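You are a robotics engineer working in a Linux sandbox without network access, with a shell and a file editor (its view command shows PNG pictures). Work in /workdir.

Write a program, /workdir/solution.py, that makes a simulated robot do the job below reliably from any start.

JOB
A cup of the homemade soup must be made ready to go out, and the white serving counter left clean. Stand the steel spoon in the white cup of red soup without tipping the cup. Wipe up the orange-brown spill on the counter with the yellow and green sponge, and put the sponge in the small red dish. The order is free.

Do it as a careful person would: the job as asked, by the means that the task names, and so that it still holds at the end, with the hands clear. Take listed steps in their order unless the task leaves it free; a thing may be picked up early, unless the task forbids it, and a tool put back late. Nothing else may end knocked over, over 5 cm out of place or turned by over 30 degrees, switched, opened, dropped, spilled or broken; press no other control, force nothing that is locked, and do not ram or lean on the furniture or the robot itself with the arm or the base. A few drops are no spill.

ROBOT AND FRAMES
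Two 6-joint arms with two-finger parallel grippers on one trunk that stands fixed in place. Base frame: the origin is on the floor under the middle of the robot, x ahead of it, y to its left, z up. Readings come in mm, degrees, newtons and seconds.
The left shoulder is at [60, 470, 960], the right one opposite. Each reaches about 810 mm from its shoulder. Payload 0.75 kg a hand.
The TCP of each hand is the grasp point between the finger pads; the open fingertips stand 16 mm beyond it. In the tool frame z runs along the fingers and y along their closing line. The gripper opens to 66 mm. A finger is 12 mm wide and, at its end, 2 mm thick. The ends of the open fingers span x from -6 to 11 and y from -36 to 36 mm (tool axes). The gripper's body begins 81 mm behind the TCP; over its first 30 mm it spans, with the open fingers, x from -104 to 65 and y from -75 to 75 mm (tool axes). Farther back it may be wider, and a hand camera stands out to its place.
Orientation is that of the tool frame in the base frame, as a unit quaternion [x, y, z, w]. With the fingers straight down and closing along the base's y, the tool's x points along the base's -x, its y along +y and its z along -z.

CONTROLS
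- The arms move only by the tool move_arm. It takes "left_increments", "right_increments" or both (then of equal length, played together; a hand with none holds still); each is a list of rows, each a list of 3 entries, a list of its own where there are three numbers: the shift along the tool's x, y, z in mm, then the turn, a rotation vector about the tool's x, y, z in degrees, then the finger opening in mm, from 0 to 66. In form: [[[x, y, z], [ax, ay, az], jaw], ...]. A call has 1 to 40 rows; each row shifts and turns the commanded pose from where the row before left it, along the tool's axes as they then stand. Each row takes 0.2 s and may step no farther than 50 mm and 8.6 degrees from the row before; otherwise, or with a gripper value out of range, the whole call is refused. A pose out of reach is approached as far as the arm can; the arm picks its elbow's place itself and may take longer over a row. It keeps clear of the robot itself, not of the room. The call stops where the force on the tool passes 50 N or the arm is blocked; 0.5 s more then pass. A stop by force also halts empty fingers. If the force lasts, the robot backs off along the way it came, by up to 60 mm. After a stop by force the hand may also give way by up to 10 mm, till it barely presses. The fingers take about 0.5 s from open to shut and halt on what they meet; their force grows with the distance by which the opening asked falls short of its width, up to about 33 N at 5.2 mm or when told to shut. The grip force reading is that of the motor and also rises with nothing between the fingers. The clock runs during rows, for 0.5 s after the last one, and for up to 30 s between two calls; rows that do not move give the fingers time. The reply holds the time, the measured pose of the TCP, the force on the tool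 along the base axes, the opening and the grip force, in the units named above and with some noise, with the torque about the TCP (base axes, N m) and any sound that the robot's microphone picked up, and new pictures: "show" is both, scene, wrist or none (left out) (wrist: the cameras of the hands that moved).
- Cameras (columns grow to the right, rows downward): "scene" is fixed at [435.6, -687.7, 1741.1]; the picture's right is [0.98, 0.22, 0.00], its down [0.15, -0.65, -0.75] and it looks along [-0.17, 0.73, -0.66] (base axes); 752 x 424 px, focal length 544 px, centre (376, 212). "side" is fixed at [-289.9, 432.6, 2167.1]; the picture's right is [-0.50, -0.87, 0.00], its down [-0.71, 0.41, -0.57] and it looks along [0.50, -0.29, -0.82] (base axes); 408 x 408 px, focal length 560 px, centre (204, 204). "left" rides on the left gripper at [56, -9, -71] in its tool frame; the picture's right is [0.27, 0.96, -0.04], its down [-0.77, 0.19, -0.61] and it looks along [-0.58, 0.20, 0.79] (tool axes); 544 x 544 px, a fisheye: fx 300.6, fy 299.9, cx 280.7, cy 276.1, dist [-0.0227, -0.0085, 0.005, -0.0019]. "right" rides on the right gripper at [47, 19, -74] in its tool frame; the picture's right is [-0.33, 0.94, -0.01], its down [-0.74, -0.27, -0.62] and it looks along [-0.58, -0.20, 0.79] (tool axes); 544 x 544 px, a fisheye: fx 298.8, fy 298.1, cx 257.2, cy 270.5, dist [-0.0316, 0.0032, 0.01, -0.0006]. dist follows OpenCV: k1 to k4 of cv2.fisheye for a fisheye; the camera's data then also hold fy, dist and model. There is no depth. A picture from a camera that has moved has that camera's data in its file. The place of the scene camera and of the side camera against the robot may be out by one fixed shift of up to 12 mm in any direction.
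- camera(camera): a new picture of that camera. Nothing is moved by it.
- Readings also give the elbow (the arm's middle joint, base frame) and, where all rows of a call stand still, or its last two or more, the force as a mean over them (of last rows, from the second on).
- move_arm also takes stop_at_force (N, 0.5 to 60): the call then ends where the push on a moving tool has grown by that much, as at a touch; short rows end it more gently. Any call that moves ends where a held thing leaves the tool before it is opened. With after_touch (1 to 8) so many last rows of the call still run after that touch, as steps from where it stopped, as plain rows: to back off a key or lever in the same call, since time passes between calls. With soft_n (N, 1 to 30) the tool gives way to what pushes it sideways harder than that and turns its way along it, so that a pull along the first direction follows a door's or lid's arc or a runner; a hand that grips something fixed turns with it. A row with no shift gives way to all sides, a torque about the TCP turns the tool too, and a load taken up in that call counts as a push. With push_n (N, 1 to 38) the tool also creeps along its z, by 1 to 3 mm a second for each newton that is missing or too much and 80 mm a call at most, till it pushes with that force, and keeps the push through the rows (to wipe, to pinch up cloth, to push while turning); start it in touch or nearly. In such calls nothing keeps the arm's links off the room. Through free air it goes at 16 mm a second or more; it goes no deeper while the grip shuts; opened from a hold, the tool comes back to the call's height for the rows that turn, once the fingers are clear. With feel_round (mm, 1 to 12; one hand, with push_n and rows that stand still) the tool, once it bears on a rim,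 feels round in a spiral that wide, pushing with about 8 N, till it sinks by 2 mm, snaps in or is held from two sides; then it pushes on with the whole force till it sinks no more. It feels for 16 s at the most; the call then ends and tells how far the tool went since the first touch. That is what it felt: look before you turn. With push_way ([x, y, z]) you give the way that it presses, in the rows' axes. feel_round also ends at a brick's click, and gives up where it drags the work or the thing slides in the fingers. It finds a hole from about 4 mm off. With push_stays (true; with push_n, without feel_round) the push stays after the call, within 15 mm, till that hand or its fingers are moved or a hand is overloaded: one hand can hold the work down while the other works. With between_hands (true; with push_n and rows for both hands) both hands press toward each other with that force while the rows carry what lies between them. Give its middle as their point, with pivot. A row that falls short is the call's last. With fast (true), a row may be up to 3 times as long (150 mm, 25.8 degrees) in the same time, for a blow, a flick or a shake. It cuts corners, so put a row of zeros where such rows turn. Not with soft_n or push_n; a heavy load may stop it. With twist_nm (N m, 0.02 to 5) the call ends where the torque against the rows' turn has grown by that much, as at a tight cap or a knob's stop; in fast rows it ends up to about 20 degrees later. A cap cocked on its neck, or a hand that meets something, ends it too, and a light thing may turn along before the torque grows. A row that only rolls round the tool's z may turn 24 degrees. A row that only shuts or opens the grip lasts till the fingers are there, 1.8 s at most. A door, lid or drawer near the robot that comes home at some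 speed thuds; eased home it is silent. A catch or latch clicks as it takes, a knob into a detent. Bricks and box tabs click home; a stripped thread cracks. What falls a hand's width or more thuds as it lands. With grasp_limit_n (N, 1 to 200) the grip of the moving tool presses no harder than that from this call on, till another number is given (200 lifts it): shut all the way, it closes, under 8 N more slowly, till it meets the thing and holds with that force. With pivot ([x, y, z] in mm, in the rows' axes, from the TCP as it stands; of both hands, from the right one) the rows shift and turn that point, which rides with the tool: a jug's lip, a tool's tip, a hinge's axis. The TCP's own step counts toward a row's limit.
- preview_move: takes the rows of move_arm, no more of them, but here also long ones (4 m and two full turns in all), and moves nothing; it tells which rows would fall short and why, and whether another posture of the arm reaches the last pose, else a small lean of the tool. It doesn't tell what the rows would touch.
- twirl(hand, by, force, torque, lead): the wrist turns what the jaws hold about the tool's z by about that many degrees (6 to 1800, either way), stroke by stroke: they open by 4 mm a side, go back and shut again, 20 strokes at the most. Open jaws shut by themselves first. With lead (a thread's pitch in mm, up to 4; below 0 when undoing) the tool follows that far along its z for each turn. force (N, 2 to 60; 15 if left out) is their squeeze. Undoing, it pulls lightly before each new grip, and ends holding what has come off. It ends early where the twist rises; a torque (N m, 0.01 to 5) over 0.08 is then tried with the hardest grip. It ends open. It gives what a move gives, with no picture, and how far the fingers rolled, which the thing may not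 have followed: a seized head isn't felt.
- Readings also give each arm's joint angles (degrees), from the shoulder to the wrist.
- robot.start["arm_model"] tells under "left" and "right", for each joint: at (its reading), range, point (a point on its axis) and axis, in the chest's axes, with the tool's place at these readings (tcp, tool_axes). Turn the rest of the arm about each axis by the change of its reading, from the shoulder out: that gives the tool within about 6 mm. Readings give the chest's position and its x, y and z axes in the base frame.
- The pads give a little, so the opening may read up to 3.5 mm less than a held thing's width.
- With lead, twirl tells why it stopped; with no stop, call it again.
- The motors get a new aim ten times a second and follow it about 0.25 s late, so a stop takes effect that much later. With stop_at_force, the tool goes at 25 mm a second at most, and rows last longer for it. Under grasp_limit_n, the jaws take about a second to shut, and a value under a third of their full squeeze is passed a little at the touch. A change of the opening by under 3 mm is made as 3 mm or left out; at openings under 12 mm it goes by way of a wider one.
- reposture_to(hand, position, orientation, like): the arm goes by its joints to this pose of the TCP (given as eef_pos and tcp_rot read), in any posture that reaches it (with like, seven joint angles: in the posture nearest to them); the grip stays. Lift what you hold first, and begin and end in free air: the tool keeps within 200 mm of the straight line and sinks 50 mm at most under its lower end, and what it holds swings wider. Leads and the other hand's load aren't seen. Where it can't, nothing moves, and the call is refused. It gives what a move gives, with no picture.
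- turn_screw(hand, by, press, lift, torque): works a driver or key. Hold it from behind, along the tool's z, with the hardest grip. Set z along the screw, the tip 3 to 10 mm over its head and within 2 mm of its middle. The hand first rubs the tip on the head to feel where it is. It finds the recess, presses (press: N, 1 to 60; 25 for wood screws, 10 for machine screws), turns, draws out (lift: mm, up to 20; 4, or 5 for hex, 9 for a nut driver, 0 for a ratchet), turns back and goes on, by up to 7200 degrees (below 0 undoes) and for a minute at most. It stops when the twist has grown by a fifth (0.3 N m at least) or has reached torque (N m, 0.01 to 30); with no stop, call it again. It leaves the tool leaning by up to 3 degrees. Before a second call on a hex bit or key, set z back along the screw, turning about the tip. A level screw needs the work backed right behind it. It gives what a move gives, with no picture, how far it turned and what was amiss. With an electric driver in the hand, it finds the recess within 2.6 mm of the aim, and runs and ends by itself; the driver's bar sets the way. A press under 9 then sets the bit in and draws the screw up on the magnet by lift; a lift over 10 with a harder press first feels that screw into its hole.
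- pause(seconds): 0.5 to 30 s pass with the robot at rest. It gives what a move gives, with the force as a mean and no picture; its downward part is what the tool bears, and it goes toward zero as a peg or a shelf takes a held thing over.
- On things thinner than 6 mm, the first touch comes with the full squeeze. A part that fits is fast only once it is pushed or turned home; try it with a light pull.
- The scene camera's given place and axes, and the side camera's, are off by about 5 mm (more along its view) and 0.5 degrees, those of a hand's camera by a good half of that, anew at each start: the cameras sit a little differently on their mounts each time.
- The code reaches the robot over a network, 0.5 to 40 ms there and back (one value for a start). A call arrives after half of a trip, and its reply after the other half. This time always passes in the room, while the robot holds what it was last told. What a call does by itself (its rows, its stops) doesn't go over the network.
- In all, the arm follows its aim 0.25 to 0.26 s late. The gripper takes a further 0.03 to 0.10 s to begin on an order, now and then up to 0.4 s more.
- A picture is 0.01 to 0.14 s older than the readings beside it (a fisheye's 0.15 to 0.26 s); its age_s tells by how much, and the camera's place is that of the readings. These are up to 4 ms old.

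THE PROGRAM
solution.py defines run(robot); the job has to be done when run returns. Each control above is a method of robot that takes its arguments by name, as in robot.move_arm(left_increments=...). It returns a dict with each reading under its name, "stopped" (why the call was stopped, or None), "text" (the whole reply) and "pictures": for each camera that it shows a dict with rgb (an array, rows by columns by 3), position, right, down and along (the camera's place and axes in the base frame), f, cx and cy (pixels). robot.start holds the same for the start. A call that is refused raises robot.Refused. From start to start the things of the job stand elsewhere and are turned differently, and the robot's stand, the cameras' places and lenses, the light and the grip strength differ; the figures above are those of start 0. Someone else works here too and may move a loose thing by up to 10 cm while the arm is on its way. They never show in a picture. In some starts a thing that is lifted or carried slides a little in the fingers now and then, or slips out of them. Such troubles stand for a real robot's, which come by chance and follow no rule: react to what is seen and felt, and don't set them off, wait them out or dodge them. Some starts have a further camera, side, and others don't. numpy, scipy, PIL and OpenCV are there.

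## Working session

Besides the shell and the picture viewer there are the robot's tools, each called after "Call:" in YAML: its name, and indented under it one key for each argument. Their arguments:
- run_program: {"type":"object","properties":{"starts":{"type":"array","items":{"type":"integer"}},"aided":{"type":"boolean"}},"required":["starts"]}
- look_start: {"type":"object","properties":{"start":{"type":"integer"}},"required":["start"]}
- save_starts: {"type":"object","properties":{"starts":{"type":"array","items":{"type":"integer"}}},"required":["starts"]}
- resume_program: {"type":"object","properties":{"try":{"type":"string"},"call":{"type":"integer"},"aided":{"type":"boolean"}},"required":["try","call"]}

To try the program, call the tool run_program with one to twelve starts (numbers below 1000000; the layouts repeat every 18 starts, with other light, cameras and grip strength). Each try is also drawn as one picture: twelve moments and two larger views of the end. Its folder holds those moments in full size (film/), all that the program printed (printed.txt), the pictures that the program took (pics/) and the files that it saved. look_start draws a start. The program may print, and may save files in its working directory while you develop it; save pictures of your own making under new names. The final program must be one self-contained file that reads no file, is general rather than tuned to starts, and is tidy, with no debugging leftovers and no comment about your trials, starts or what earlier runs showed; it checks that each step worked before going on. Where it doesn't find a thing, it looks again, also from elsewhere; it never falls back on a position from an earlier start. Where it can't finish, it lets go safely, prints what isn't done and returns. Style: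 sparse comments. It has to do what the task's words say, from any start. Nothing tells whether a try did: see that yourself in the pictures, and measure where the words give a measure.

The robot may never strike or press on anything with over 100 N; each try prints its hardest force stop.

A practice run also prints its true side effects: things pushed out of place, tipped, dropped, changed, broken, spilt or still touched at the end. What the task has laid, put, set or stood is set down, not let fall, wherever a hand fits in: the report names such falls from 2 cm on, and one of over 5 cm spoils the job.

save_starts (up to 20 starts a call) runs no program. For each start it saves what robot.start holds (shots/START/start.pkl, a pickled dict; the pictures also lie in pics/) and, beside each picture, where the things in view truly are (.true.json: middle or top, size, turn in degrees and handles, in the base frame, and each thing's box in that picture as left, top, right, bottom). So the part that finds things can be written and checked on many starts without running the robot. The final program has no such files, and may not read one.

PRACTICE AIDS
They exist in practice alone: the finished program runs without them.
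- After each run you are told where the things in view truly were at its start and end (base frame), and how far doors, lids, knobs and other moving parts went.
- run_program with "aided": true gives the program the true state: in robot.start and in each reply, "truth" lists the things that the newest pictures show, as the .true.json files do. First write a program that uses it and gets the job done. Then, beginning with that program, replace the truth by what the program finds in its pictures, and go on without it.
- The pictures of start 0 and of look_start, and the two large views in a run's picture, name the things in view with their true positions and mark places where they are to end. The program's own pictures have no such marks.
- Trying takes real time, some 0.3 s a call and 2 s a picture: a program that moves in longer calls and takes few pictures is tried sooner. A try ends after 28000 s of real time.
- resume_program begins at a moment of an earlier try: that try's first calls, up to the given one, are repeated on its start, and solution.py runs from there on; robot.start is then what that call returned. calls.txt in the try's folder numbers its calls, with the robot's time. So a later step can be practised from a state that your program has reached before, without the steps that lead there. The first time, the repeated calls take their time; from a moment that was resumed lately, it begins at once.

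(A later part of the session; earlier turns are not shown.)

```bash
cd /workdir && wc -l src/* && cat src/10_core.py
```

```text
  327 src/10_core.py
  157 src/20_fit.py
  162 src/30_find.py
  181 src/40_scene.py
  284 src/50_sponge.py
  239 src/60_spoon.py
   28 src/70_run.py
 1378 total
"""Wipe the spill, put the sponge in the red dish and stand the spoon in the cup of soup.

Lengths are in mm, angles in degrees, places in the base frame unless a name says otherwise.
"""
import re
from dataclasses import dataclass, replace
from itertools import product

import cv2
import numpy as np
from scipy import ndimage
from scipy.optimize import least_squares
from scipy.spatial.transform import Rotation

UP = np.array([0.0, 0.0, 1.0])
TIP = 16.0          # fingertips beyond the TCP
PAD_X = 2.5         # middle of the fingertips along the tool's x
OPEN = 66.0
RIM_OVER_SOUP = 32.0


class Trouble(Exception):
    """A step did not work."""


# ---------------------------------------------------------------- geometry

def turn(vector):
    return cv2.Rodrigues(np.radians(np.array(vector, float)))[0]


def turn_of(matrix):
    return Rotation.from_matrix(matrix).as_rotvec(degrees=True)


def norm(v):
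    return float(np.linalg.norm(v))


def unit(v):
    return np.asarray(v, float) / max(norm(v), 1e-9)


def wrap(angle, period=360.0):
    return (angle + period / 2) % period - period / 2


def heading(yaw):
    return np.array([np.cos(np.radians(yaw)), np.sin(np.radians(yaw)), 0.0])


def yaw_of(v):
    return float(np.degrees(np.arctan2(v[1], v[0])))


def at_height(p, z):
    return np.array([p[0], p[1], z], float)


def apart(a, b):
    return norm(np.asarray(a)[:2] - np.asarray(b)[:2])


def facing(yaw, pitch=0.0):
    """Fingers down and the hand camera looking toward yaw; pitch swings the fingers that way."""
    return turn([0, 0, yaw]) @ turn([0, 180 - pitch, 0])


def stepped(start, poses, step, swing):
    """Poses from start through the given ones, at most step mm and swing degrees apart."""
    out, (p0, R0) = [], start
    for p, R in poses:
        w = turn_of(R0.T @ R)
        n = max(1, int(np.ceil(max(norm(p - p0) / step, norm(w) / swing))))
        out += [(p0 + (p - p0) * i / n, R0 @ turn(w * i / n)) for i in range(1, n + 1)]
        p0, R0 = out[-1]
    return out


def corrected(p, R, jacobian, offsets):
    change = jacobian @ offsets
    return p + change[:3], turn(change[3:]) @ R


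class View:
    """A picture and its camera; a hand's view follows that hand's latest calibration."""

    def __init__(self, picture, arm=None):
        self.data, self.arm = picture, arm
        self.rgb = cv2.GaussianBlur(np.asarray(picture["rgb"], np.float32), (0, 0), 0.8)
        self.place = np.array(picture["position"], float)
        self.axes = np.array([picture[k] for k in ("right", "down", "along")], float).T
        if arm:
            self.reading, self.opening = arm.reading, arm.opening
            p, R, _ = self.reading
            self.place, self.axes = R.T @ (self.place - p), R.T @ self.axes

    def pose(self, offsets=None):
        if not self.arm:
            return self.place, self.axes
        p, R = corrected(*self.reading, self.arm.offsets if offsets is None else offsets)
        return p + R @ (self.place + self.arm.mount), R @ self.axes

    def _bend(self, theta):
        return 1 + sum(k * theta ** (2 * i + 2) for i, k in enumerate(self.data["dist"]))

    def rays(self, pixels):
        """Unit rays in the camera's own axes."""
        d = self.data
        xy = (np.atleast_2d(pixels) - [d["cx"], d["cy"]]) / [d["f"], d.get("fy", d["f"])]
        r = np.maximum(np.hypot(*xy.T), 1e-9)
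        theta = np.arctan(r)
        if "dist" in d:
            for _ in range(8):
                theta = r / self._bend(theta)
        return np.c_[xy * (np.sin(theta) / r)[:, None], np.cos(theta)]

    def project(self, points, in_tool=False):
        origin, axes = (self.place + self.arm.mount, self.axes) if in_tool else self.pose()
        d, q = self.data, (np.atleast_2d(points) - origin) @ axes
        r = np.maximum(np.hypot(q[:, 0], q[:, 1]), 1e-9)
        theta = np.minimum(np.arctan2(r, q[:, 2]), 1.4)
        size = theta * self._bend(theta) if "dist" in d else np.tan(theta)
        return q[:, :2] * (size / r)[:, None] * [d["f"], d.get("fy", d["f"])] + [d["cx"], d["cy"]]

    def on_plane(self, pixels, z):
        origin, axes = self.pose()
        rays = self.rays(pixels) @ axes.T
        return origin + rays * ((z - origin[2]) / np.minimum(rays[:, 2], -0.02))[:, None]

    def shows(self, pixels, margin=3):
        h, w = self.rgb.shape[:2]
        u, v = np.atleast_2d(pixels).T
        inside = (u >= margin) & (u < w - margin) & (v >= margin) & (v < h - margin)
        if "dist" in self.data:
            inside &= np.hypot(u - self.data["cx"], v - self.data["cy"]) < self.data["f"] * 0.98 - margin
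        return inside


# ---------------------------------------------------------------- arms

# Corners of the gripper's body and of its camera, in tool axes.
BODY = np.array([[x, y, z] for x, side, z in ((-104, 30, -81), (-104, 30, -130), (-40, 75, -81), (30, 75, -81),
                                              (72, 35, -66), (85, 35, -110)) for y in (-side, side)], float)
# How far each joint's aim must lead, either way, before friction lets it follow.
DEAD_BAND = np.array([0.1, 0.78, 0.48, 0.05, 0.08, 0.08])


class Arm:
    """One arm. Its poses are best estimates: the readings corrected by fitted joint offsets."""

    def __init__(self, robot, name):
        self.robot, self.name = robot, name
        model = robot.start["arm_model"][name]
        points = np.array(model["point"], float)
        self.shoulder = points[1] + robot.start["chest position"]
        upper, fore = points[3] - points[1], points[5] - points[3]
        self.links = norm(upper), norm(fore), norm(model["tcp"] - points[5])
        self.crook = np.degrees(np.arccos(unit(upper) @ unit(fore))) - model["at"][3]
        self.limits = np.delete(np.array(model["range"], float), 2, axis=0)
        mirror = np.sign(model["axis"][0][2])
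        self.signs = np.array([mirror, 1, 1, mirror, 1, mirror])
        self.offsets, self.doubt = np.zeros(6), np.diag([1.0, 1.0, 1.3, 3.0, 3.0, 3.0]) ** 2
        self.mount, self.mounts = np.zeros(3), []
        self._read(robot.start)
        self.aim, self.slack, self.jaw = self.reading[:2], np.zeros(6), OPEN
        self.lens = View(robot.start["pictures"].get(name) or robot.camera(camera=name)["pictures"][name], self)

    def _read(self, reply):
        self.q = np.delete(reply[self.name + "_joint angles"], 2) * self.signs
        self.reading = (np.array(reply[self.name + "_eef_pos"], float),
                        Rotation.from_quat(reply[self.name + "_tcp_rot"]).as_matrix(), self.chain(self.q)[2])
        self.opening = float(reply[self.name + "_opening"])
        self.grip = float(reply[self.name + "_finger_force"])

    @property
    def p(self):
        return corrected(*self.reading, self.offsets)[0]

    @property
    def R(self):
        return corrected(*self.reading, self.offsets)[1]

    @property
    def tips(self):
        return self.p + self.R @ [PAD_X, 0, TIP]

    def chain(self, q):
        """The pose at joint angles q, and its change for each degree of each joint."""
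        base = turn([0, 0, q[0]])
        elbow = self.shoulder + base @ turn([0, q[1] - self.crook, 0])[:, 2] * self.links[0]
        fore = base @ turn([0, q[1] + q[2], 0]) @ turn([0, 0, q[3]])
        wrist = elbow + fore[:, 2] * self.links[1]
        R = fore @ turn([0, q[4], 0]) @ turn([0, 0, q[5]])
        p = wrist + R[:, 2] * self.links[2]
        axes = np.array([UP, base[:, 1], base[:, 1], fore[:, 2], fore[:, 1], R[:, 2]])
        levers = p - np.array([self.shoulder, self.shoulder, elbow, wrist, wrist, wrist])
        return p, R, np.r_[np.radians(np.cross(axes, levers)).T, axes.T]

    def joints(self, p, R):
        """Joint angles for a pose, elbow up and wrist unflipped; None where it is too far."""
        upper, fore, hand = self.links
        wrist = p - R[:, 2] * hand - self.shoulder
        d = norm(wrist)
        if not 150 < d < upper + fore - 1 or norm(wrist[:2]) < 100:
            return None
        line = np.degrees(np.arccos(wrist[2] / d))
        first = line - np.degrees(np.arccos((upper ** 2 + d ** 2 - fore ** 2) / (2 * upper * d)))
        second = line + np.degrees(np.arccos((fore ** 2 + d ** 2 - upper ** 2) / (2 * fore * d)))
        W = (turn([0, 0, yaw_of(wrist)]) @ turn([0, second, 0])).T @ R
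        return np.array([yaw_of(wrist), first + self.crook, second - first - self.crook, yaw_of(W[:, 2]),
                         np.degrees(np.arccos(np.clip(W[2, 2], -1, 1))), yaw_of([-W[2, 0], W[2, 1]])]) - self.offsets

    def margin(self, p, R):
        """Degrees left to the nearest joint limit, straight elbow or straight wrist."""
        q = self.joints(p, R)
        if q is None:
            return -90.0
        return min((q - self.limits[:, 0]).min(), (self.limits[:, 1] - q).min(),
                   q[2] + self.crook - 12, q[4] - 10)

    def _aimed(self, poses):
        for pose in poses:
            before, after = self.joints(*self.aim), self.joints(*pose)
            if before is not None and after is not None:
                self.slack = np.clip(self.slack + after - before, -DEAD_BAND, DEAD_BAND)
            self.aim = pose

    def play(self, aims, step=35.0, swing=7.5, rest=0):
        """Command the given poses, which are in terms of the readings."""
        aims = stepped(self.aim, aims, step, swing)
        aims += (aims[-1:] or [self.aim]) * rest
        while aims:
            part = aims[:40]
            rows = [[(R0.T @ (p - p0)).tolist(), turn_of(R0.T @ R).tolist(), self.jaw]
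                    for (p0, R0), (p, R) in zip([self.aim] + part, part)]
            reply = self.robot.move_arm(**{self.name + "_increments": rows})
            self._read(reply)
            stopped = reply["stopped"] or ("out of reach" in reply["text"] and "a pose is out of reach")
            self._aimed([self.reading[:2]] if stopped else part)
            if not stopped:
                aims = aims[40:]
                continue
            if "left the tool" not in stopped:
                raise Trouble(stopped)
            # Yielding foam gives this stop too, so it is checked elsewhere whether a thing is still held.
            row = re.search(r"row (\d+)", stopped)
            aims = stepped(self.aim, aims[max(1, int(row[1])) if row else 1:], 45, 8.4)

    def aim_for(self, p, R):
        q = self.joints(p, R)
        if q is None:
            raise Trouble("a pose is out of reach")
        return corrected(p, R, self.chain(q)[2], -self.offsets)

    def route(self, start, goal):
        """Poses from start to goal: straight where the joints allow it, else evenly by the joints."""
        line = stepped(start, [goal], 34, 7.3)
        if min(self.margin(*pose) for pose in line) > 1.5:
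            angles = np.array([self.joints(*pose) for pose in line])
            if np.abs(np.diff(angles, axis=0)).max(initial=0) < 25:
                return line
        q0, q1 = self.joints(*start), self.joints(*goal)
        if self.margin(*goal) < 0:
            raise Trouble("a pose is out of reach")
        q0 = self.q if q0 is None else q0
        return [self.chain(q + self.offsets)[:2] for q in np.linspace(q0, q1, int(norm(q1 - q0) / 6) + 2)[1:]]

    def move(self, p, R, **pace):
        self.play([self.aim_for(*pose) for pose in self.route((self.p, self.R), (p, R))], **pace)

    def travel(self, p, R, floor, load=(), **pace):
        """Go to a pose such that, between its ends, the hand and its load stay above a height."""
        points = np.array([*BODY, [0, -36, TIP], [0, 36, TIP], *load])

        def lowest(pose):
            return pose[0][2] + (points @ pose[1][2]).min()

        def raised(pose, level):
            lifts = np.linspace(max(0.0, level - lowest(pose)), 0, 8)
            return next(((pose[0] + UP * h, pose[1]) for h in lifts if self.margin(pose[0] + UP * h, pose[1]) > 2), pose)

        here, best = (self.p, self.R), None
        for extra in (2, 25, 60, 120):
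            start, end = raised(here, floor + extra), raised((p, R), floor + extra)
            middle = self.route(start, end)
            low = min(map(lowest, middle))
            if best is None or low > best[0] + 5:
                best = low, [start] + middle + [(p, R)]
            if low >= floor - 5:
                break
        self.play([self.aim_for(*pose) for pose in best[1] if pose is not here], **pace)

    def nudge(self, p, R, **pace):
        """Move each joint's aim by what it lacks of a pose, which makes up for sag and friction."""
        goal, now, aimed = (self.joints(*pose) for pose in (self.aim_for(p, R), self.reading[:2], self.aim))
        if goal is None or now is None or aimed is None:
            raise Trouble("a pose is out of reach")
        lead = aimed - now + np.where(np.abs(goal - now) > 0.2, np.sign(goal - now) * DEAD_BAND - self.slack, 0)
        ends = np.clip([now, goal] + np.clip(lead, -3.5, 3.5) + self.offsets, *(self.limits + [0.5, -0.5]).T)
        self.play([self.chain(q)[:2] for q in ends], **pace)

    def settle(self, p, R, within=1.5, tries=4):
        for _ in range(tries):
            if norm(p - self.p) < within and norm(turn_of(R @ self.R.T)) < 1.0:
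                break
            self.nudge(p, R, step=12, rest=1)
        if norm(p - self.p) > 12:
            raise Trouble("the hand does not get to its place")

    def rise(self, by):
        by = next((h for h in np.linspace(by, 0, 6) if self.margin(self.p + UP * h, self.R) > 1), 0.0)
        self.play([(self.aim[0] + UP * by, self.aim[1])], step=15)

    def set_jaw(self, jaw, rest=3):
        self.jaw = float(jaw)
        self.play([], rest=rest)

    def look(self):
        """A picture from the hand once the arm has come to rest."""
        for _ in range(4):
            before = self.reading[0]
            self.play([], rest=1)
            if norm(self.reading[0] - before) < 1.5:
                break
        return View(self.robot.camera(camera=self.name)["pictures"][self.name], self)
```

```bash
cd /workdir && cat src/20_fit.py src/30_find.py
```

```text
# ---------------------------------------------------------------- measuring with a hand camera

@dataclass
class Slab:
    """A level rectangle with rounded corners, height above the counter at a scale of one."""
    centre: np.ndarray
    yaw: float
    size: np.ndarray
    usual: tuple
    corner: float
    height: float

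    @property
    def scale(self):
        return float(np.mean(self.size / self.usual))

    @property
    def counter(self):
        return self.centre[2] - self.height * self.scale

    def distance(self, points):
        d = np.atleast_2d(points) - self.centre
        a = np.abs(d @ heading(self.yaw)) - self.size[0] / 2 + self.corner
        b = np.abs(d @ heading(self.yaw + 90)) - self.size[1] / 2 + self.corner
        return np.hypot(np.maximum(a, 0), np.maximum(b, 0)) + np.minimum(np.maximum(a, b), 0) - self.corner

    def miss(self, origin, rays):
        """By what angle, in radians, each ray passes outside the outline."""
        reach = (self.centre[2] - origin[2]) / np.minimum(rays[:, 2], -0.02)
        return self.distance(origin + rays * reach[:, None]) / reach

    def outline(self):
        a = np.radians(np.arange(0, 360, 10))
        u, v = (np.clip(1.3 * f(a), -1, 1)[:, None] for f in (np.cos, np.sin))
        return self.centre + (u * heading(self.yaw) * self.size[0] + v * heading(self.yaw + 90) * self.size[1]) / 2


class Soup(Slab):
    """The soup's disc as seen through the cup's mouth; size holds their two diameters."""

    def miss(self, origin, rays):
        out = []
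        for z, diameter in zip((0, RIM_OVER_SOUP * self.scale), self.size):
            reach = (self.centre[2] + z - origin[2]) / np.minimum(rays[:, 2], -0.02)
            d = origin + rays * reach[:, None] - self.centre
            out.append((np.hypot(d[:, 0], d[:, 1]) - diameter / 2) / reach)
        return np.maximum(*out)

    def outline(self):
        return np.array([self.centre + heading(a) * self.size[0] / 2 for a in range(0, 360, 10)])


def sample(image, pixels):
    u, v = np.round(pixels).astype(int).T
    return image[np.clip(v, 0, image.shape[0] - 1), np.clip(u, 0, image.shape[1] - 1)]


def balanced(view, around, radius):
    """The picture in units of the counter's white, which is taken from rings around a place."""
    rings = np.array([around + heading(a) * r for a in range(0, 360, 6)
                      for r in np.linspace(60, np.clip(radius, 130, 300), 6)])
    pixels = view.project(rings)
    colours = sample(view.rgb, pixels[view.shows(pixels)])
    if len(colours) < 30:
        colours = view.rgb[::8, ::8].reshape(-1, 3)
    light = colours.min(axis=1)
    return view.rgb / np.maximum(np.median(colours[light >= 0.8 * np.percentile(light, 90)], axis=0), 1)


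def greenness(image):
    return image[..., 1] - np.maximum(image[..., 0], image[..., 2])


def redness(image):
    return image[..., 0] - np.maximum(image[..., 1], image[..., 2])


def blobs(mask, least):
    count, labels, stats, _ = cv2.connectedComponentsWithStats(mask.astype(np.uint8))
    return [labels == i for i in range(1, count) if stats[i, cv2.CC_STAT_AREA] >= least]


def border(mask):
    contours = cv2.findContours(mask.astype(np.uint8), cv2.RETR_EXTERNAL, cv2.CHAIN_APPROX_NONE)[0]
    return max(contours, key=len)[:, 0].astype(float)


def outward(contour):
    along = np.roll(contour, -3, axis=0) - np.roll(contour, 3, axis=0)
    return np.c_[-along[:, 1], along[:, 0]] / np.maximum(np.hypot(*along.T), 1e-6)[:, None]


def free_edge(view, image, mask):
    """The part of a blob's outline that neither a finger nor the picture's edge cuts off."""
    contour = border(mask)
    normal = outward(contour)
    beyond = np.minimum(*(sample(image, contour + k * normal).max(axis=1) for k in (3, 6)))
    return (contour + 0.5 * normal)[(beyond > 0.4) & view.shows(contour, 8)]


def calibrate(arm, view):
    """Find where the camera sits on the hand from the corners of the open fingertips."""
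    sights = []
    for side in (-1, 1):
        corner = np.array([7.5, side * (view.opening / 2 + 0.8), TIP])
        pixel, ahead = view.project([corner, corner + [2, 0, 2]], in_tool=True)
        u, v = np.round(pixel).astype(int) - 36
        patch = cv2.resize(view.rgb[v:v + 72, u:u + 72].max(axis=2), None, fx=4, fy=4,
                           interpolation=cv2.INTER_CUBIC)
        dark, light = np.percentile(patch, [4, 65])
        parts = blobs(patch < (dark + light) / 2, 1500)
        if light < 2 * dark or len(parts) != 1 or parts[0][:8].any():
            return
        points = np.argwhere(parts[0])[:, ::-1]
        found = (points[np.argmax(points @ (ahead - pixel))] + 0.5) / 4 - 0.5 + [u, v]
        ray = view.axes @ view.rays(found)[0]
        sights.append((np.eye(3) - np.outer(ray, ray), corner - view.place))
    mount = np.linalg.solve(sum(across for across, _ in sights), sum(across @ to for across, to in sights))
    if norm(mount) < 12 and max(norm(across @ (to - mount)) for across, to in sights) < 0.8:
        arm.mounts.append(mount)
        arm.mount = np.median(arm.mounts, axis=0)


JOINT_PLAY = np.array([0.08, 0.15, 0.2, 0.3, 0.4, 0.3])


def fit_shape(sightings, guess, offsets, doubt, counter, size_doubt):
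    """Fit a shape and the arm's joint offsets to outlines, given as (view, pixels), the newest last.

    offsets and doubt are the prior and its covariance; counter is its height and the doubt of that.
    Gives the shape, the offsets, their covariance and the worst outline's miss in pixels.
    """
    rays = [view.rays(pixels[np.linspace(0, len(pixels) - 1, 70).astype(int)]) for view, pixels in sightings]
    weight = np.linalg.inv(np.linalg.cholesky(doubt))

    def shape_of(x):
        return replace(guess, centre=x[:3], yaw=x[3], size=x[4:6])

    def misses(x):
        out = []
        for (view, _), ray, play in zip(sightings, rays, np.r_[x[12:], np.zeros(6)].reshape(-1, 6)):
            origin, axes = view.pose(x[6:12] + play * JOINT_PLAY)
            out.append(shape_of(x).miss(origin, ray @ axes.T) * view.data["f"])
        return out

    def residuals(x):
        miss, growth = np.concatenate(misses(x)), x[4:6] / guess.size - 1
        return np.r_[0.4 * miss / (1 + miss ** 2 / 2) ** 0.3, growth / size_doubt, (growth[0] - growth[1]) / 0.02,
                     weight @ (x[6:12] - offsets), (shape_of(x).counter - counter[0]) / counter[1],
                     (x[3] - guess.yaw) / 90, x[12:]]

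    fit = least_squares(residuals, np.r_[guess.centre, guess.yaw, guess.size, offsets,
                                         np.zeros(6 * len(sightings) - 6)], max_nfev=40)
    return (shape_of(fit.x), fit.x[6:12], np.linalg.pinv(fit.jac.T @ fit.jac)[6:12, 6:12],
            max(float(np.percentile(np.abs(m), 75)) for m in misses(fit.x)))


# ---------------------------------------------------------------- finding things

SPONGE = Slab(None, 0.0, None, (95.0, 65.0), 8.0, 31.0)
DISH = Slab(None, 0.0, None, (143.0, 98.0), 20.0, 12.5)
SOUP = Soup(None, 0.0, None, (76.5, 81.7), 0.0, 36.0)
SPOON_LENGTH = 177.0
SPOON_FIELD = 112


@dataclass
class Spoon:
    centre: np.ndarray
    yaw: float          # from the handle toward the bowl
    score: float


@dataclass
class Stain:
    centre: np.ndarray
    points: np.ndarray


def extent(points):
    """Middle, yaw and the two sides of the smallest rectangle round some points."""
    (x, y), (a, b), yaw = cv2.minAreaRect(points[:, :2].astype(np.float32))
    return np.array([x, y, points[0, 2]]), yaw if a >= b else yaw + 90, np.array([max(a, b), min(a, b)])


def find_slab(view, model, near, radius, least=0.6):
    """The sponge, dish or soup within radius of a place on the counter, with its outline in pixels."""
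    image = balanced(view, near, radius)
    colour = greenness(image) if model.usual == SPONGE.usual else redness(image)
    strength, purity = (0.045, 0.17) if model.usual == SPONGE.usual else (0.18, 0.33)
    z, best = near[2] + model.height, None
    for mask in blobs((colour > strength) & (colour > purity * image.max(axis=2)), 60):
        mask = ndimage.binary_dilation(mask, iterations=3) & (colour > np.percentile(colour[mask], 35) / 2)
        mask = max(blobs(mask, 1), key=np.sum)
        centre, yaw, size = extent(view.on_plane(border(mask), z))
        r, g, b = np.median(image[mask], axis=0)
        ratio = size / model.usual
        if isinstance(model, Soup):
            right_hue, ratio = g - b > 0.08 * (r - b), np.minimum(ratio * [1, 2], ratio[0])
        else:
            right_hue = model.usual == SPONGE.usual or g - b < 0.12 * (r - b)
        if not right_hue or apart(centre, near) > radius or ratio.min() < least or ratio.max() > 1.45:
            continue
        pixels = free_edge(view, image, mask)
        free = len(pixels) / len(border(mask))
        cost = np.abs(np.log(ratio)).sum() - free + apart(centre, near) / radius / 2
        if free > 0.35 and len(pixels) > 15 and (best is None or cost < best[0]):
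            best = cost, replace(model, centre=centre, yaw=yaw, size=size), pixels
    return best and best[1:]


def top_view(view, near, radius, z, cell):
    """The balanced picture laid on a level plane; gives it with the place of every cell."""
    steps = np.arange(-radius, radius + cell, cell)
    x, y = np.meshgrid(near[0] + steps, near[1] + steps)
    places = np.stack([x, y, np.full_like(x, z)], axis=2)
    pixels = view.project(places.reshape(-1, 3))
    pixels[~view.shows(pixels)] = -10
    return cv2.remap(balanced(view, near, radius), pixels.astype(np.float32).reshape(*x.shape, 2), None,
                     cv2.INTER_LINEAR), places


def background(image, cells):
    return cv2.medianBlur(np.clip(image * 190, 1, 255).astype(np.uint8), int(cells) | 1) / np.float32(190)


def bare(image):
    """Where the colour is that of the bare counter."""
    light = image.max(axis=-1)
    return (light > 0.58) & (light - image.min(axis=-1) < 0.13 * light)


def find_stains(view, near, radius, least):
    """Orange-brown patches of at least so many square mm on the counter, the largest first."""
    cell = 1.0 if radius < 200 else 2.0
    image, places = top_view(view, near, radius + 60, near[2], cell)
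    clean = bare(image).astype(np.float32)[..., None]
    window = (int(110 / cell) | 1,) * 2
    white = (cv2.blur(image * clean, window) + 0.01) / (cv2.blur(clean, window)[..., None] + 0.01)
    r, g, b = np.moveaxis(image / white, 2, 0)
    green = greenness(image) > np.maximum(0.04, 0.17 * image[..., 1])
    yellow = (r - b > 0.25 * r) & (r - g < 0.3 * (r - b)) & ndimage.maximum_filter(green, int(80 / cell))
    tan = (r - b > 0.11 * r) & (r - g > 0.2 * (r - b)) & (r - g < 0.8 * (r - b)) & (g > 0.42)
    tan &= ~ndimage.binary_dilation(ndimage.binary_opening(green | yellow | (redness(image) > 0.3)),
                                    iterations=int(7 / cell))
    stains = []
    for mask in blobs(ndimage.binary_opening(tan), least / cell ** 2):
        ring = ndimage.binary_dilation(mask, iterations=int(8 / cell)) & ~ndimage.binary_dilation(mask, iterations=2)
        points = places[mask]
        if (apart(points.mean(axis=0), near) < radius and clean[ring].mean() > 0.45 and extent(points)[2][0] < 140
                and np.percentile(((r - b) / np.maximum(r, 0.01))[mask], 90) > 0.15):
            stains.append(Stain(extent(points)[0], points))
    return sorted(stains, key=lambda stain: -len(stain.points))


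def spoon_parts(yaw, cell, eye):
    """Masks of the bowl's flanks, the halves of the handle and the bare counter beside these,
    as they appear at half the spoon's height from a place relative to its middle."""
    steps = np.arange(-SPOON_FIELD, SPOON_FIELD + cell, cell)
    x, y = np.meshgrid(steps, steps)
    (c, s, _), height = heading(yaw), 9.0
    for _ in range(4):
        k = (eye[2] - height) / (eye[2] - 9)
        a, b = eye[0] + (x - eye[0]) * k, eye[1] + (y - eye[1]) * k
        u, v = a * c + b * s, b * c - a * s
        height = np.interp(u, [-88, -60, 25, 42, 88], [2, 3, 17, 14, 16])
    bowl = np.hypot(u - 65, v) - 23
    handle = np.maximum(np.abs(v) - np.interp(u, [-70, 30], [5.5, 2.5]), np.abs(u + 24) - 64.5)
    gap = np.minimum(bowl, handle)
    beside = (gap > 2 + cell) & (gap < 13)
    parts = ((bowl < 0) & (v > 8), (bowl < 0) & (v < -8), (handle < 0) & (u < -25), (handle < 0) & (u >= -25),
             beside & (u > 35), beside & (u <= 35))
    return [(part / part.sum()).astype(np.float32) for part in parts]


def find_spoon(view, near, radius, yaw=None):
    """The spoon, by its shape in the glints and dark lines that steel makes on the plain counter."""
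    cell = 2.0 if yaw is None else 1.0
    image, places = top_view(view, near, radius + SPOON_FIELD, near[2] + 9, cell)
    plain = background(image, 70 / cell)
    grey = image.mean(axis=2) / plain.mean(axis=2)
    detail = cv2.GaussianBlur(np.abs(grey - cv2.GaussianBlur(grey, (0, 0), 3.5 / cell)), (0, 0), 1.2 / cell)
    marks = np.clip(np.maximum((detail - 0.012) / 0.05, (np.abs(grey - 1) - 0.15) / 0.2), 0, 1).astype(np.float32)
    foreign = ~bare(plain) | (np.ptp(image / plain, axis=2) > 0.2) | (image.max(axis=2) == 0)
    foreign |= ndimage.binary_opening(image.max(axis=2) < 0.4, np.ones((int(26 / cell),) * 2))
    steel, cluttered = marks * ~foreign, np.where(foreign, np.float32(0.7), marks)
    best, eye, half = None, view.pose()[0] - near, int(SPOON_FIELD / cell)
    for angle in np.arange(0, 360, 5.0) if yaw is None else yaw + np.arange(-7, 7.5, 1.0):
        left, right, end, neck, round_bowl, round_handle = (
            cv2.matchTemplate(source, part, cv2.TM_CCORR)
            for source, part in zip([steel] * 4 + [cluttered] * 2, spoon_parts(angle, cell, eye)))
        parts = np.array([np.minimum(left, right) - round_bowl, end - round_handle, neck - round_handle])
        score = np.minimum((parts.mean(axis=0) + parts.min(axis=0)) / 2, 1.5 * parts[0])
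        i, j = np.unravel_index(np.argmax(score), score.shape)
        if best is None or score[i, j] > best.score:
            best = Spoon(at_height(places[i + half, j + half], near[2]), angle, score[i, j])
    if best.score < 0.25:
        return None
    return best if yaw is not None else find_spoon(view, best.centre, 10, best.yaw) or best



def spoon_in_soup(view, soup):
    """Whether something as slim as the spoon's neck rises out of the soup toward the rim."""
    image = balanced(view, at_height(soup.centre, soup.counter), 130)
    pixels = np.argwhere(np.ones(image.shape[:2]))[:, ::-1]
    origin, axes = view.pose()
    reach = norm(soup.centre - origin)
    inside = (soup.miss(origin, view.rays(pixels) @ axes.T) * reach < -2.5).reshape(image.shape[:2])
    purity = redness(image) / np.maximum(image.max(axis=2), 0.01)
    if not inside.any() or np.median(purity[inside]) < 0.33:
        return False
    for mask in blobs(ndimage.binary_closing(inside & (purity < 0.7 * np.median(purity[inside])), iterations=2), 12):
        length, width = extent(view.on_plane(border(mask), soup.centre[2]))[2]
        note("neck", length, width)  #DEV
        if length > 14 and 2 < width < 22 and (ndimage.binary_dilation(mask, iterations=3) & ~inside).any():
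            return True
    return False
```

```bash
cd /workdir && cat src/40_scene.py src/50_sponge.py
```

```text
# ---------------------------------------------------------------- the workplace

MODELS = {"sponge": SPONGE, "dish": DISH, "cup": SOUP}
JOINT_DRIFT = np.diag([0.15, 0.4, 0.4, 0.6, 0.8, 0.6]) ** 2


def finger_points(opening, side):
    corners = [[7.5, 0, 16], [-2, 0, 16], [7.5, 2, 16], [-2, 2, 16], [18, 0, -48], [-14, 0, -48], [17, 36, -25],
               [-10, 36, -25], [22, 44, -50], [-14, 44, -50], [20, 0, -80], [20, 44, -80]]
    return (np.array(corners, float) + [0, opening / 2, 0]) * [1, side, 1]


def free_sight(arm, opening, load=()):
    """The pixels of a hand's camera that neither its fingers nor its load cover."""
    covered = np.zeros(arm.lens.rgb.shape[:2], np.uint8)
    for corners in [finger_points(opening, -1), finger_points(opening, 1), np.array(load)]:
        if len(corners):
            points = (corners[:, None] + corners[None]).reshape(-1, 3) / 2
            cv2.fillConvexPoly(covered, cv2.convexHull(arm.lens.project(points, True).astype(np.int32)), 1)
    return cv2.dilate(covered, np.ones((21, 21))) == 0


def share_seen(arm, free, points, p, R):
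    pixels = arm.lens.project((points - p) @ R, in_tool=True)
    return float(np.mean(sample(free, pixels) & arm.lens.shows(pixels, 20)))


def leaning(arm, place, yaw, out=0.0, aside=0.0):
    """An orientation whose fingers lean away from the shoulder and to its left by so much."""
    bearing = yaw_of(place - arm.shoulder)
    return turn(heading(bearing - 90) * out + heading(bearing) * aside) @ facing(yaw)


def upright(arm, place, in_tool, yaw, out=0.0, aside=0.0, room=4.0, slant=np.eye(3)):
    """The least leaning pose that has a place at the given point of the tool frame.

    slant is how the hand is turned against what it holds, which is then what is kept upright."""
    for extra in range(0, 61, 3):
        for swing in (0, -12, 12):
            R = leaning(arm, place, yaw + swing, out + extra, aside) @ slant
            if arm.margin(place - R @ in_tool, R) > room:
                return place - R @ in_tool, R
    raise Trouble("a place is out of reach")


class Scene:
    """What is known of the counter and the things on it."""

    def __init__(self, robot):
        self.robot = robot
        self.arms = [Arm(robot, "left"), Arm(robot, "right")]
        self.fixed = [name for name in ("scene", "side") if name in robot.start["pictures"]]
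        self.level, self.level_doubt = self.arms[0].shoulder[2] - 10, 40.0
        self.things, self.spots, self.searches = {}, [], []
        views = [View(robot.start["pictures"][name]) for name in self.fixed]
        for name in ("sponge", "dish", "cup", "spill", "spoon"):
            self.pick_out(name, views)

    def place(self, name):
        return at_height(self.things[name].centre, self.level)

    def nearest_arm(self, *places):
        return min(self.arms, key=lambda arm: max(apart(arm.shoulder, place) for place in places))

    def overhang(self, point):
        """How far a point lies outside the part of the counter on which things were seen."""
        hull = cv2.convexHull(np.array(self.spots, np.float32)[:, :2].copy())
        return max(0.0, -cv2.pointPolygonTest(hull, (float(point[0]), float(point[1])), True))

    def pick_out(self, name, views, near=None, radius=650.0):
        """Look for a thing in some pictures and note where it is."""
        near = at_height([400, 200] if near is None else near, self.level)
        found = []
        for view in views:
            if name == "spoon":
                found.append(find_spoon(view, near, radius))
            elif name == "spill":
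                found += find_stains(view, near, radius, 600)
            else:
                found.append((find_slab(view, MODELS[name], near, radius * 1.15) or [None])[0])
        found = [thing for thing in found if thing and apart(self.nearest_arm(thing.centre).shoulder, thing.centre) < 850]
        if not found:
            return False
        if name == "spoon":
            found.sort(key=lambda spoon: -spoon.score)
        elif name == "spill":
            found.sort(key=lambda stain: -len(stain.points))
        self.things[name] = found[0]
        self.spots.append(found[0].centre)
        return True

    def fixed_views(self):
        return [View(self.robot.camera(camera=name)["pictures"][name]) for name in self.fixed]

    def park(self, arm):
        home = at_height(arm.shoulder + [240, 0, 0], self.level + 225)
        if norm(arm.p - home) > 60:
            arm.travel(home, facing(0), self.level + 175)

    def make_room(self, arm):
        for other in self.arms:
            if other is not arm:
                self.park(other)

    def view_of(self, arm, place, distance, yaw=None, out=0.0, aside=0.0, floor=95.0):
        """Bring the empty hand's camera over a place and take a picture."""
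        yaw = yaw_of(place - arm.shoulder) if yaw is None else yaw
        arm.jaw = OPEN
        arm.travel(*upright(arm, place, [12, 0, distance], yaw, out, aside), self.level + floor + self.level_doubt)
        view = arm.look()
        calibrate(arm, view)
        return view

    def search(self, name, by_hand=False):
        """Find a thing anew: by the fixed cameras, with the arms out of their way, then from the hands."""
        self.things.pop(name, None)
        if not by_hand:
            if self.pick_out(name, self.fixed_views()):
                return
            self.make_room(None)
            if self.pick_out(name, self.fixed_views()):
                return
        places = [self.place(other) for other in ("cup", "spill", "dish", "sponge", "spoon") if other in self.things]
        for place in places + [at_height([420, y], self.level) for y in (-150, 150, 450)]:
            arm = self.nearest_arm(place)
            self.make_room(arm)
            for swing in (-45, 45):
                view = self.view_of(arm, place, 260, yaw_of(place - arm.shoulder) + swing)
                if self.pick_out(name, [view], place, 320):
                    return
        raise Trouble(f"the {name} is nowhere to be seen")

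    def need(self, name):
        if name not in self.things:
            self.searches.append(name)
            self.search(name, by_hand=self.searches.count(name) % 2 == 0)
        return self.place(name)

    def measure(self, arm, name, stations):
        """Measure a thing from some stations, each a distance, a turn and two leans of the hand."""
        self.need(name)
        gauge = Gauge(self, arm, name)
        for distance, swing, out, aside in stations * 2:
            place = self.things[name].centre
            gauge.add(self.view_of(arm, place, distance + self.level_doubt, yaw_of(place - arm.shoulder) + swing,
                                   out, aside))
            if len(gauge.sightings) >= len(stations):
                return gauge
        del self.things[name]
        raise Trouble(f"the {name} cannot be measured")


class Gauge:
    """Gathers one hand's views of a thing; starts afresh when they show that it has been moved."""

    def __init__(self, scene, arm, name, size=None):
        self.scene, self.arm, self.name, self.sightings = scene, arm, name, []
        self.prior = arm.offsets, arm.doubt + JOINT_DRIFT, (scene.level, scene.level_doubt)
        self.size, self.size_doubt = (np.array(MODELS[name].usual), 0.04) if size is None else (size, 0.01)

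    def add(self, view, least=0.45):
        scene, known = self.scene, self.scene.things[self.name]
        found = find_slab(view, MODELS[self.name], scene.place(self.name), 160, least)
        if not found:
            return False
        seen, newest = found[0], [(view, found[1])]
        trials = [(self.sightings[-3:] + newest, known)] if self.sightings else []
        for sightings, guess in trials + [(newest, seen), (newest, known)]:
            shape, offsets, doubt, miss = fit_shape(sightings, replace(guess, size=self.size), *self.prior,
                                                    self.size_doubt)
            change = offsets - self.prior[0]
            surprise = change @ np.linalg.solve(self.prior[1], change)
            note(self.name, len(sightings), shape.centre, shape.yaw, shape.size, offsets, "miss", miss, surprise)  #DEV
            if miss < 1.6 and surprise < 30:
                self.sightings, scene.things[self.name] = sightings, shape
                self.arm.offsets, self.arm.doubt = offsets, doubt
                scene.level = shape.counter
                scene.level_doubt = min(scene.level_doubt, 12.0 if len(sightings) == 1 else 4.0)
                return True
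        return False


# ---------------------------------------------------------------- the sponge

GRIP_DEPTH = 23.0       # fingertips below the sponge's top
SQUEEZE = 40.0
DISH_FLOOR = 4.0


class Wiper:
    """Takes the sponge, wipes with it and puts it in the dish."""

    def __init__(self, scene):
        self.scene, self.arm = scene, None
        self.sole = self.slant = None       # the held sponge's underside and its turn, against the tool
        self.sizes, self.rounds = {}, 0
        self.clean = self.stowed = False

    def undone(self):
        return ["the spill is not wiped up"] * (not self.clean) + ["the sponge is not in the dish"] * (not self.stowed)

    def load(self):
        return [self.sole + [x, y, z] @ self.slant for x in (-52, 52) for y in (-37, 37) for z in (0, -35)]

    def check_hold(self):
        if self.arm.grip < 1.5:
            self.arm.play([], rest=2)
        if self.arm.grip < 1.5:
            self.scene.things["sponge"].centre = at_height(self.arm.p, self.scene.level + SPONGE.height)
            self.sole = None
            raise Trouble("the sponge has slipped out")

    def survey(self):
        scene = self.scene
        self.arm = scene.nearest_arm(*(scene.need(name) for name in ("sponge", "spill", "dish")))
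        scene.make_room(self.arm)
        scene.measure(self.arm, "dish", [(170, 0, 0, 0), (150, 35, 20, 0), (150, -35, 5, 15)])
        if not self.inspect():
            scene.search("spill", by_hand=True)
            self.inspect()
        self.sizes["dish"] = scene.things["dish"].size

    def inspect(self):
        """Look over the spill's place with the empty hand; tells whether a stain is there."""
        return self.note_stains(self.scene.view_of(self.arm, self.scene.place("spill"), 140), 110)

    def note_stains(self, view, radius):
        stains = find_stains(view, self.scene.place("spill"), radius, 8)
        note("stains", [(len(s.points), s.centre) for s in stains])  #DEV
        if stains:
            points = np.concatenate([stain.points for stain in stains])
            self.scene.things["spill"] = Stain(extent(points)[0], points)
        return bool(stains)

    def take(self):
        scene, arm = self.scene, self.arm
        level = scene.level
        gauge = scene.measure(arm, "sponge", [(130, 0, 10, 0)])
        sponge = scene.things["sponge"]
        overview = gauge.sightings[-1][0]
        bearing = yaw_of(sponge.centre - arm.shoulder)
        yaw = bearing + wrap(sponge.yaw - bearing, 180)
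        for height in (80, 45, 30, 30, 30, 30):
            before, yaw = sponge.centre, yaw + wrap(sponge.yaw - yaw, 180)
            p, R = upright(arm, sponge.centre + UP * height, [PAD_X, 0, 0], yaw, room=2)
            arm.travel(p, R, scene.level + min(height + 10, 80))
            arm.settle(p, R, 4, 2)
            if not gauge.add(arm.look()):
                raise Trouble("the sponge is not under the hand")
            sponge = scene.things["sponge"]
            if apart(before, sponge.centre) > 20:
                raise Trouble("the sponge has been moved")
            if height == 30 and apart(before, sponge.centre) < 4:
                break
        else:
            raise Trouble("the sponge does not stay in its place")
        self.sizes["sponge"], self.stowed = sponge.size, False
        try:
            top = self.straddle(sponge, yaw + wrap(sponge.yaw - yaw, 180), overview)
        except Trouble:
            self.withdraw(sponge.centre[2])
            raise
        self.sole = arm.R.T @ (top.centre - UP * SPONGE.height * top.scale - arm.p) * [1, 0, 1]
        self.slant = facing(yaw_of(-arm.R[:, 0])).T @ arm.R
        if scene.things["dish"].distance(sponge.centre)[0] < 20:
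            scene.level = level
        arm.set_jaw(SQUEEZE, 5)
        arm.rise(35)
        self.check_hold()

    def straddle(self, sponge, yaw, overview):
        """The sponge is as wide as the open fingers, so they are worked over it like a shoehorn:
        one goes down beside it and pushes it along while the other rolls down over the far edge."""
        arm, ground = self.arm, self.scene.place("sponge")
        image = balanced(overview, ground, 130)

        def room(way):
            strip = [ground + way * d + heading(yaw) * s for d in range(45, 100, 6) for s in range(-45, 46, 15)]
            reach = arm.margin(sponge.centre + way * 30, turn(np.cross(way, UP) * 16) @ facing(yaw))
            return np.mean(sample(image, overview.project(strip)).min(axis=1) > 0.4) + np.clip(reach, -8, 5) / 10

        way = max((heading(yaw + 90), heading(yaw - 90)), key=room)
        R = upright(arm, sponge.centre + way * 28, [0, 0, 0], yaw, room=2)[1]

        def pose(roll, along, depth):
            rolled, half = turn(np.cross(way, UP) * roll) @ R, OPEN / 2 * np.sign(way @ R[:, 1])
            first_tip = sponge.centre + way * (along - OPEN / 2) - UP * depth
            return first_tip - rolled @ [PAD_X, -half, TIP], rolled

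        arm.settle(*pose(16, -8, -6))
        arm.settle(*pose(16, -8, 11), within=2)
        for stage in ((16, 3, 12), (11, 7, 13), (6, 10, 14), (0, 14, 16), (0, 20, 17), (0, 26, 19)):
            arm.nudge(*pose(*stage), step=4)
        for _ in range(3):
            self.loosen()
            arm.settle(*pose(0, 27, GRIP_DEPTH), tries=3)
            top = self.seen_top(98, 4.5)
            if top and top.centre[2] - arm.tips[2] > GRIP_DEPTH - 7 and abs((top.centre - arm.p) @ arm.R[:, 1]) < 5:
                return top
        raise Trouble("the fingers did not get down beside the sponge")

    def seen_top(self, share, within):
        """The sponge's top at the open fingers, if so many percent of its outline show it level and undented."""
        arm, view = self.arm, self.arm.look()
        image = balanced(view, at_height(arm.p, self.scene.level), 130)
        green = blobs(greenness(image) > np.maximum(0.02, 0.15 * image[..., 1]), 5000)
        if not green:
            return None
        pixels = border(max(green, key=np.sum))

        def top(x):
            return replace(SPONGE, centre=x[:3], yaw=x[3], size=self.sizes["sponge"])

        def misses(x):
            return top(x).distance(view.on_plane(pixels, x[2]))

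        fit = least_squares(misses, [*arm.tips, yaw_of(arm.R[:, 0])], loss="soft_l1").x
        note("top", arm.R.T @ (fit[:3] - arm.tips), fit[2] - self.scene.level, np.percentile(np.abs(misses(fit)), [50, 90, 98]))  #DEV
        return top(fit) if np.percentile(np.abs(misses(fit)), share) < within else None

    def loosen(self):
        """A brief squeeze: the fingers open faster than the foam follows, which frees it."""
        self.arm.set_jaw(OPEN - 8, 2)
        self.arm.set_jaw(OPEN, 2)

    def withdraw(self, height):
        """Leave the sponge, whose top is at that height, though it clings between the open fingers.

        They shift their hold up to its top, so that it slips from their tips as they open."""
        arm = self.arm
        p, R = arm.p + UP * (height - arm.tips[2]), arm.R
        arm.set_jaw(OPEN)
        self.sole = None
        if arm.p[2] < p[2] - 8:
            for depth in (16, 10):
                arm.settle(at_height(p, max(arm.p[2], p[2] - depth)), R, 2, 3)
                self.loosen()
            arm.set_jaw(OPEN - 18)
            arm.settle(p + UP * 3, R, 2, 3)
            truly_sponge("lifted", arm.p - p)  #DEV
            arm.set_jaw(OPEN)
        for _ in range(3):
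            arm.settle(p + UP * 13, R, 3, 3)
            top = self.seen_top(90, 2.2)
            truly_sponge("left", arm.p - p)  #DEV
            if top and top.centre[2] < arm.tips[2] - 3:
                break
            self.strip_off(p, R)
        arm.rise(60)

    def strip_off(self, p, R):
        """Each fingertip in turn holds the sponge down while the other pulls free of it."""
        self.loosen()
        self.arm.set_jaw(OPEN - 22)
        for roll in (20, -20, 20):
            rolled = R @ turn([roll, 0, 0])
            if self.arm.margin(p, rolled) > 1:
                self.arm.settle(p + UP * 4 + (R - rolled)[:, 2] * TIP, rolled, 2, 2)
        self.arm.settle(p + UP * 13, R, 2, 2)
        self.arm.set_jaw(OPEN)

    def glance(self, points, toward):
        """A picture of some points past the held sponge, taken from over the counter."""
        arm, middle = self.arm, points.mean(axis=0)
        free, best = free_sight(arm, SQUEEZE, self.load()), None
        way, now = unit(at_height(toward - middle, 0)), yaw_of(-arm.R[:, 0])
        for distance, height, yaw, out in product((70, 100, 130, 160), (80, 120, 160), range(0, 360, 15), (0, 15, 30)):
            place = at_height(middle + way * distance, self.scene.level + height)
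            R = leaning(arm, place, yaw, out)
            p = place - R @ self.sole
            if arm.margin(p, R) > 5:
                merit = share_seen(arm, free, points, p, R) - abs(wrap(yaw - now)) / 1500 - height / 1500 - out / 300
                if best is None or merit > best[0]:
                    best = merit, p, R
        if best is None:
            raise Trouble("there is no place to look from")
        note("glance", best[0])  #DEV
        arm.travel(best[1], best[2], self.scene.level + 75, self.load())
        view = arm.look()
        self.check_hold()
        return view

    def wipe(self):
        scene, arm = self.scene, self.arm
        stain, place = scene.things["spill"], scene.place("spill")
        radius = np.clip(max(apart(point, place) for point in stain.points[::5]) - 8, 18, 45)
        far = place + unit(at_height(place - arm.shoulder, 0)) * radius
        R = upright(arm, far + UP * 10, self.sole, yaw_of(-arm.R[:, 0]), room=3, slant=self.slant)[1]
        p = place - R @ self.sole - UP * min(3 + 2 * self.rounds, 9)
        self.rounds += 1
        arm.travel(p + UP * 30, R, scene.level + 25, self.load())
        self.check_hold()
        arm.settle(p, R, 2, 3)
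        for angle in range(0, 721, 45):
            arm.nudge(p + heading(angle) * radius, R, step=8)
            note("w", arm.p - p, arm.grip)  #DEV
            self.check_hold()
        arm.nudge(p, R, step=8)
        arm.rise(45)
        self.check_hold()
        rim = np.array([place + heading(a) * (radius + 25) for a in range(0, 360, 20)])
        self.clean = not self.note_stains(self.glance(rim, scene.place("dish")), 90)

    def put_away(self):
        scene, arm = self.scene, self.arm
        gauge = Gauge(scene, arm, "dish", self.sizes["dish"])
        for _ in range(4):
            before = scene.things["dish"]
            if gauge.add(self.glance(before.outline(), scene.place("spill"))):
                if apart(before.centre, scene.things["dish"].centre) < 8:
                    break
            else:
                scene.pick_out("dish", scene.fixed_views())
        else:
            raise Trouble("the dish is not to be seen")
        self.set_down(scene.place("dish") + UP * DISH_FLOOR, scene.things["dish"].yaw)

    def set_down(self, place, yaw):
        scene, arm = self.scene, self.arm
        bearing = yaw_of(place - arm.shoulder)
        R = upright(arm, place + UP * 35, self.sole, bearing + wrap(yaw - bearing, 180), room=2, slant=self.slant)[1]
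        p = place - R @ self.sole
        arm.travel(p + UP * 30, R, scene.level + 34, self.load())
        arm.settle(p + UP * 18, R, 2, 3)
        arm.look()  #DEV
        self.check_hold()
        arm.settle(p, R, 2, 3)
        sponge = scene.things["sponge"]
        sponge.centre, sponge.yaw = place + UP * SPONGE.height * sponge.scale, yaw
        self.withdraw(sponge.centre[2])

    def is_in_dish(self):
        scene = self.scene
        place = scene.place("dish")
        view = scene.view_of(self.arm, place, 150)
        sponge, dish = find_slab(view, SPONGE, place + UP * DISH_FLOOR, 200), scene.things["dish"]
        if not sponge:
            return False
        note("in dish", sponge[0].centre - dish.centre, dish.distance(sponge[0].outline()).max())  #DEV
        scene.things["sponge"] = sponge[0]
        return dish.distance(sponge[0].outline()).max() < -1

    def work(self):
        if "dish" not in self.sizes:
            self.survey()
        if self.sole is None:
            self.take()
        for _ in range(4):
            if not self.clean:
                self.wipe()
        self.put_away()
        self.stowed = self.is_in_dish()
        self.clean = not self.inspect()
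        if self.undone():
            raise Trouble(" and ".join(self.undone()))

    def back_off(self):
        if self.sole is None:
            self.arm.set_jaw(OPEN)
        self.arm.rise(np.clip(self.scene.level + 100 - self.arm.p[2], 0, 70))

    def let_go(self):
        if self.sole is not None:
            self.set_down(self.scene.place("sponge"), self.scene.things["sponge"].yaw)
```

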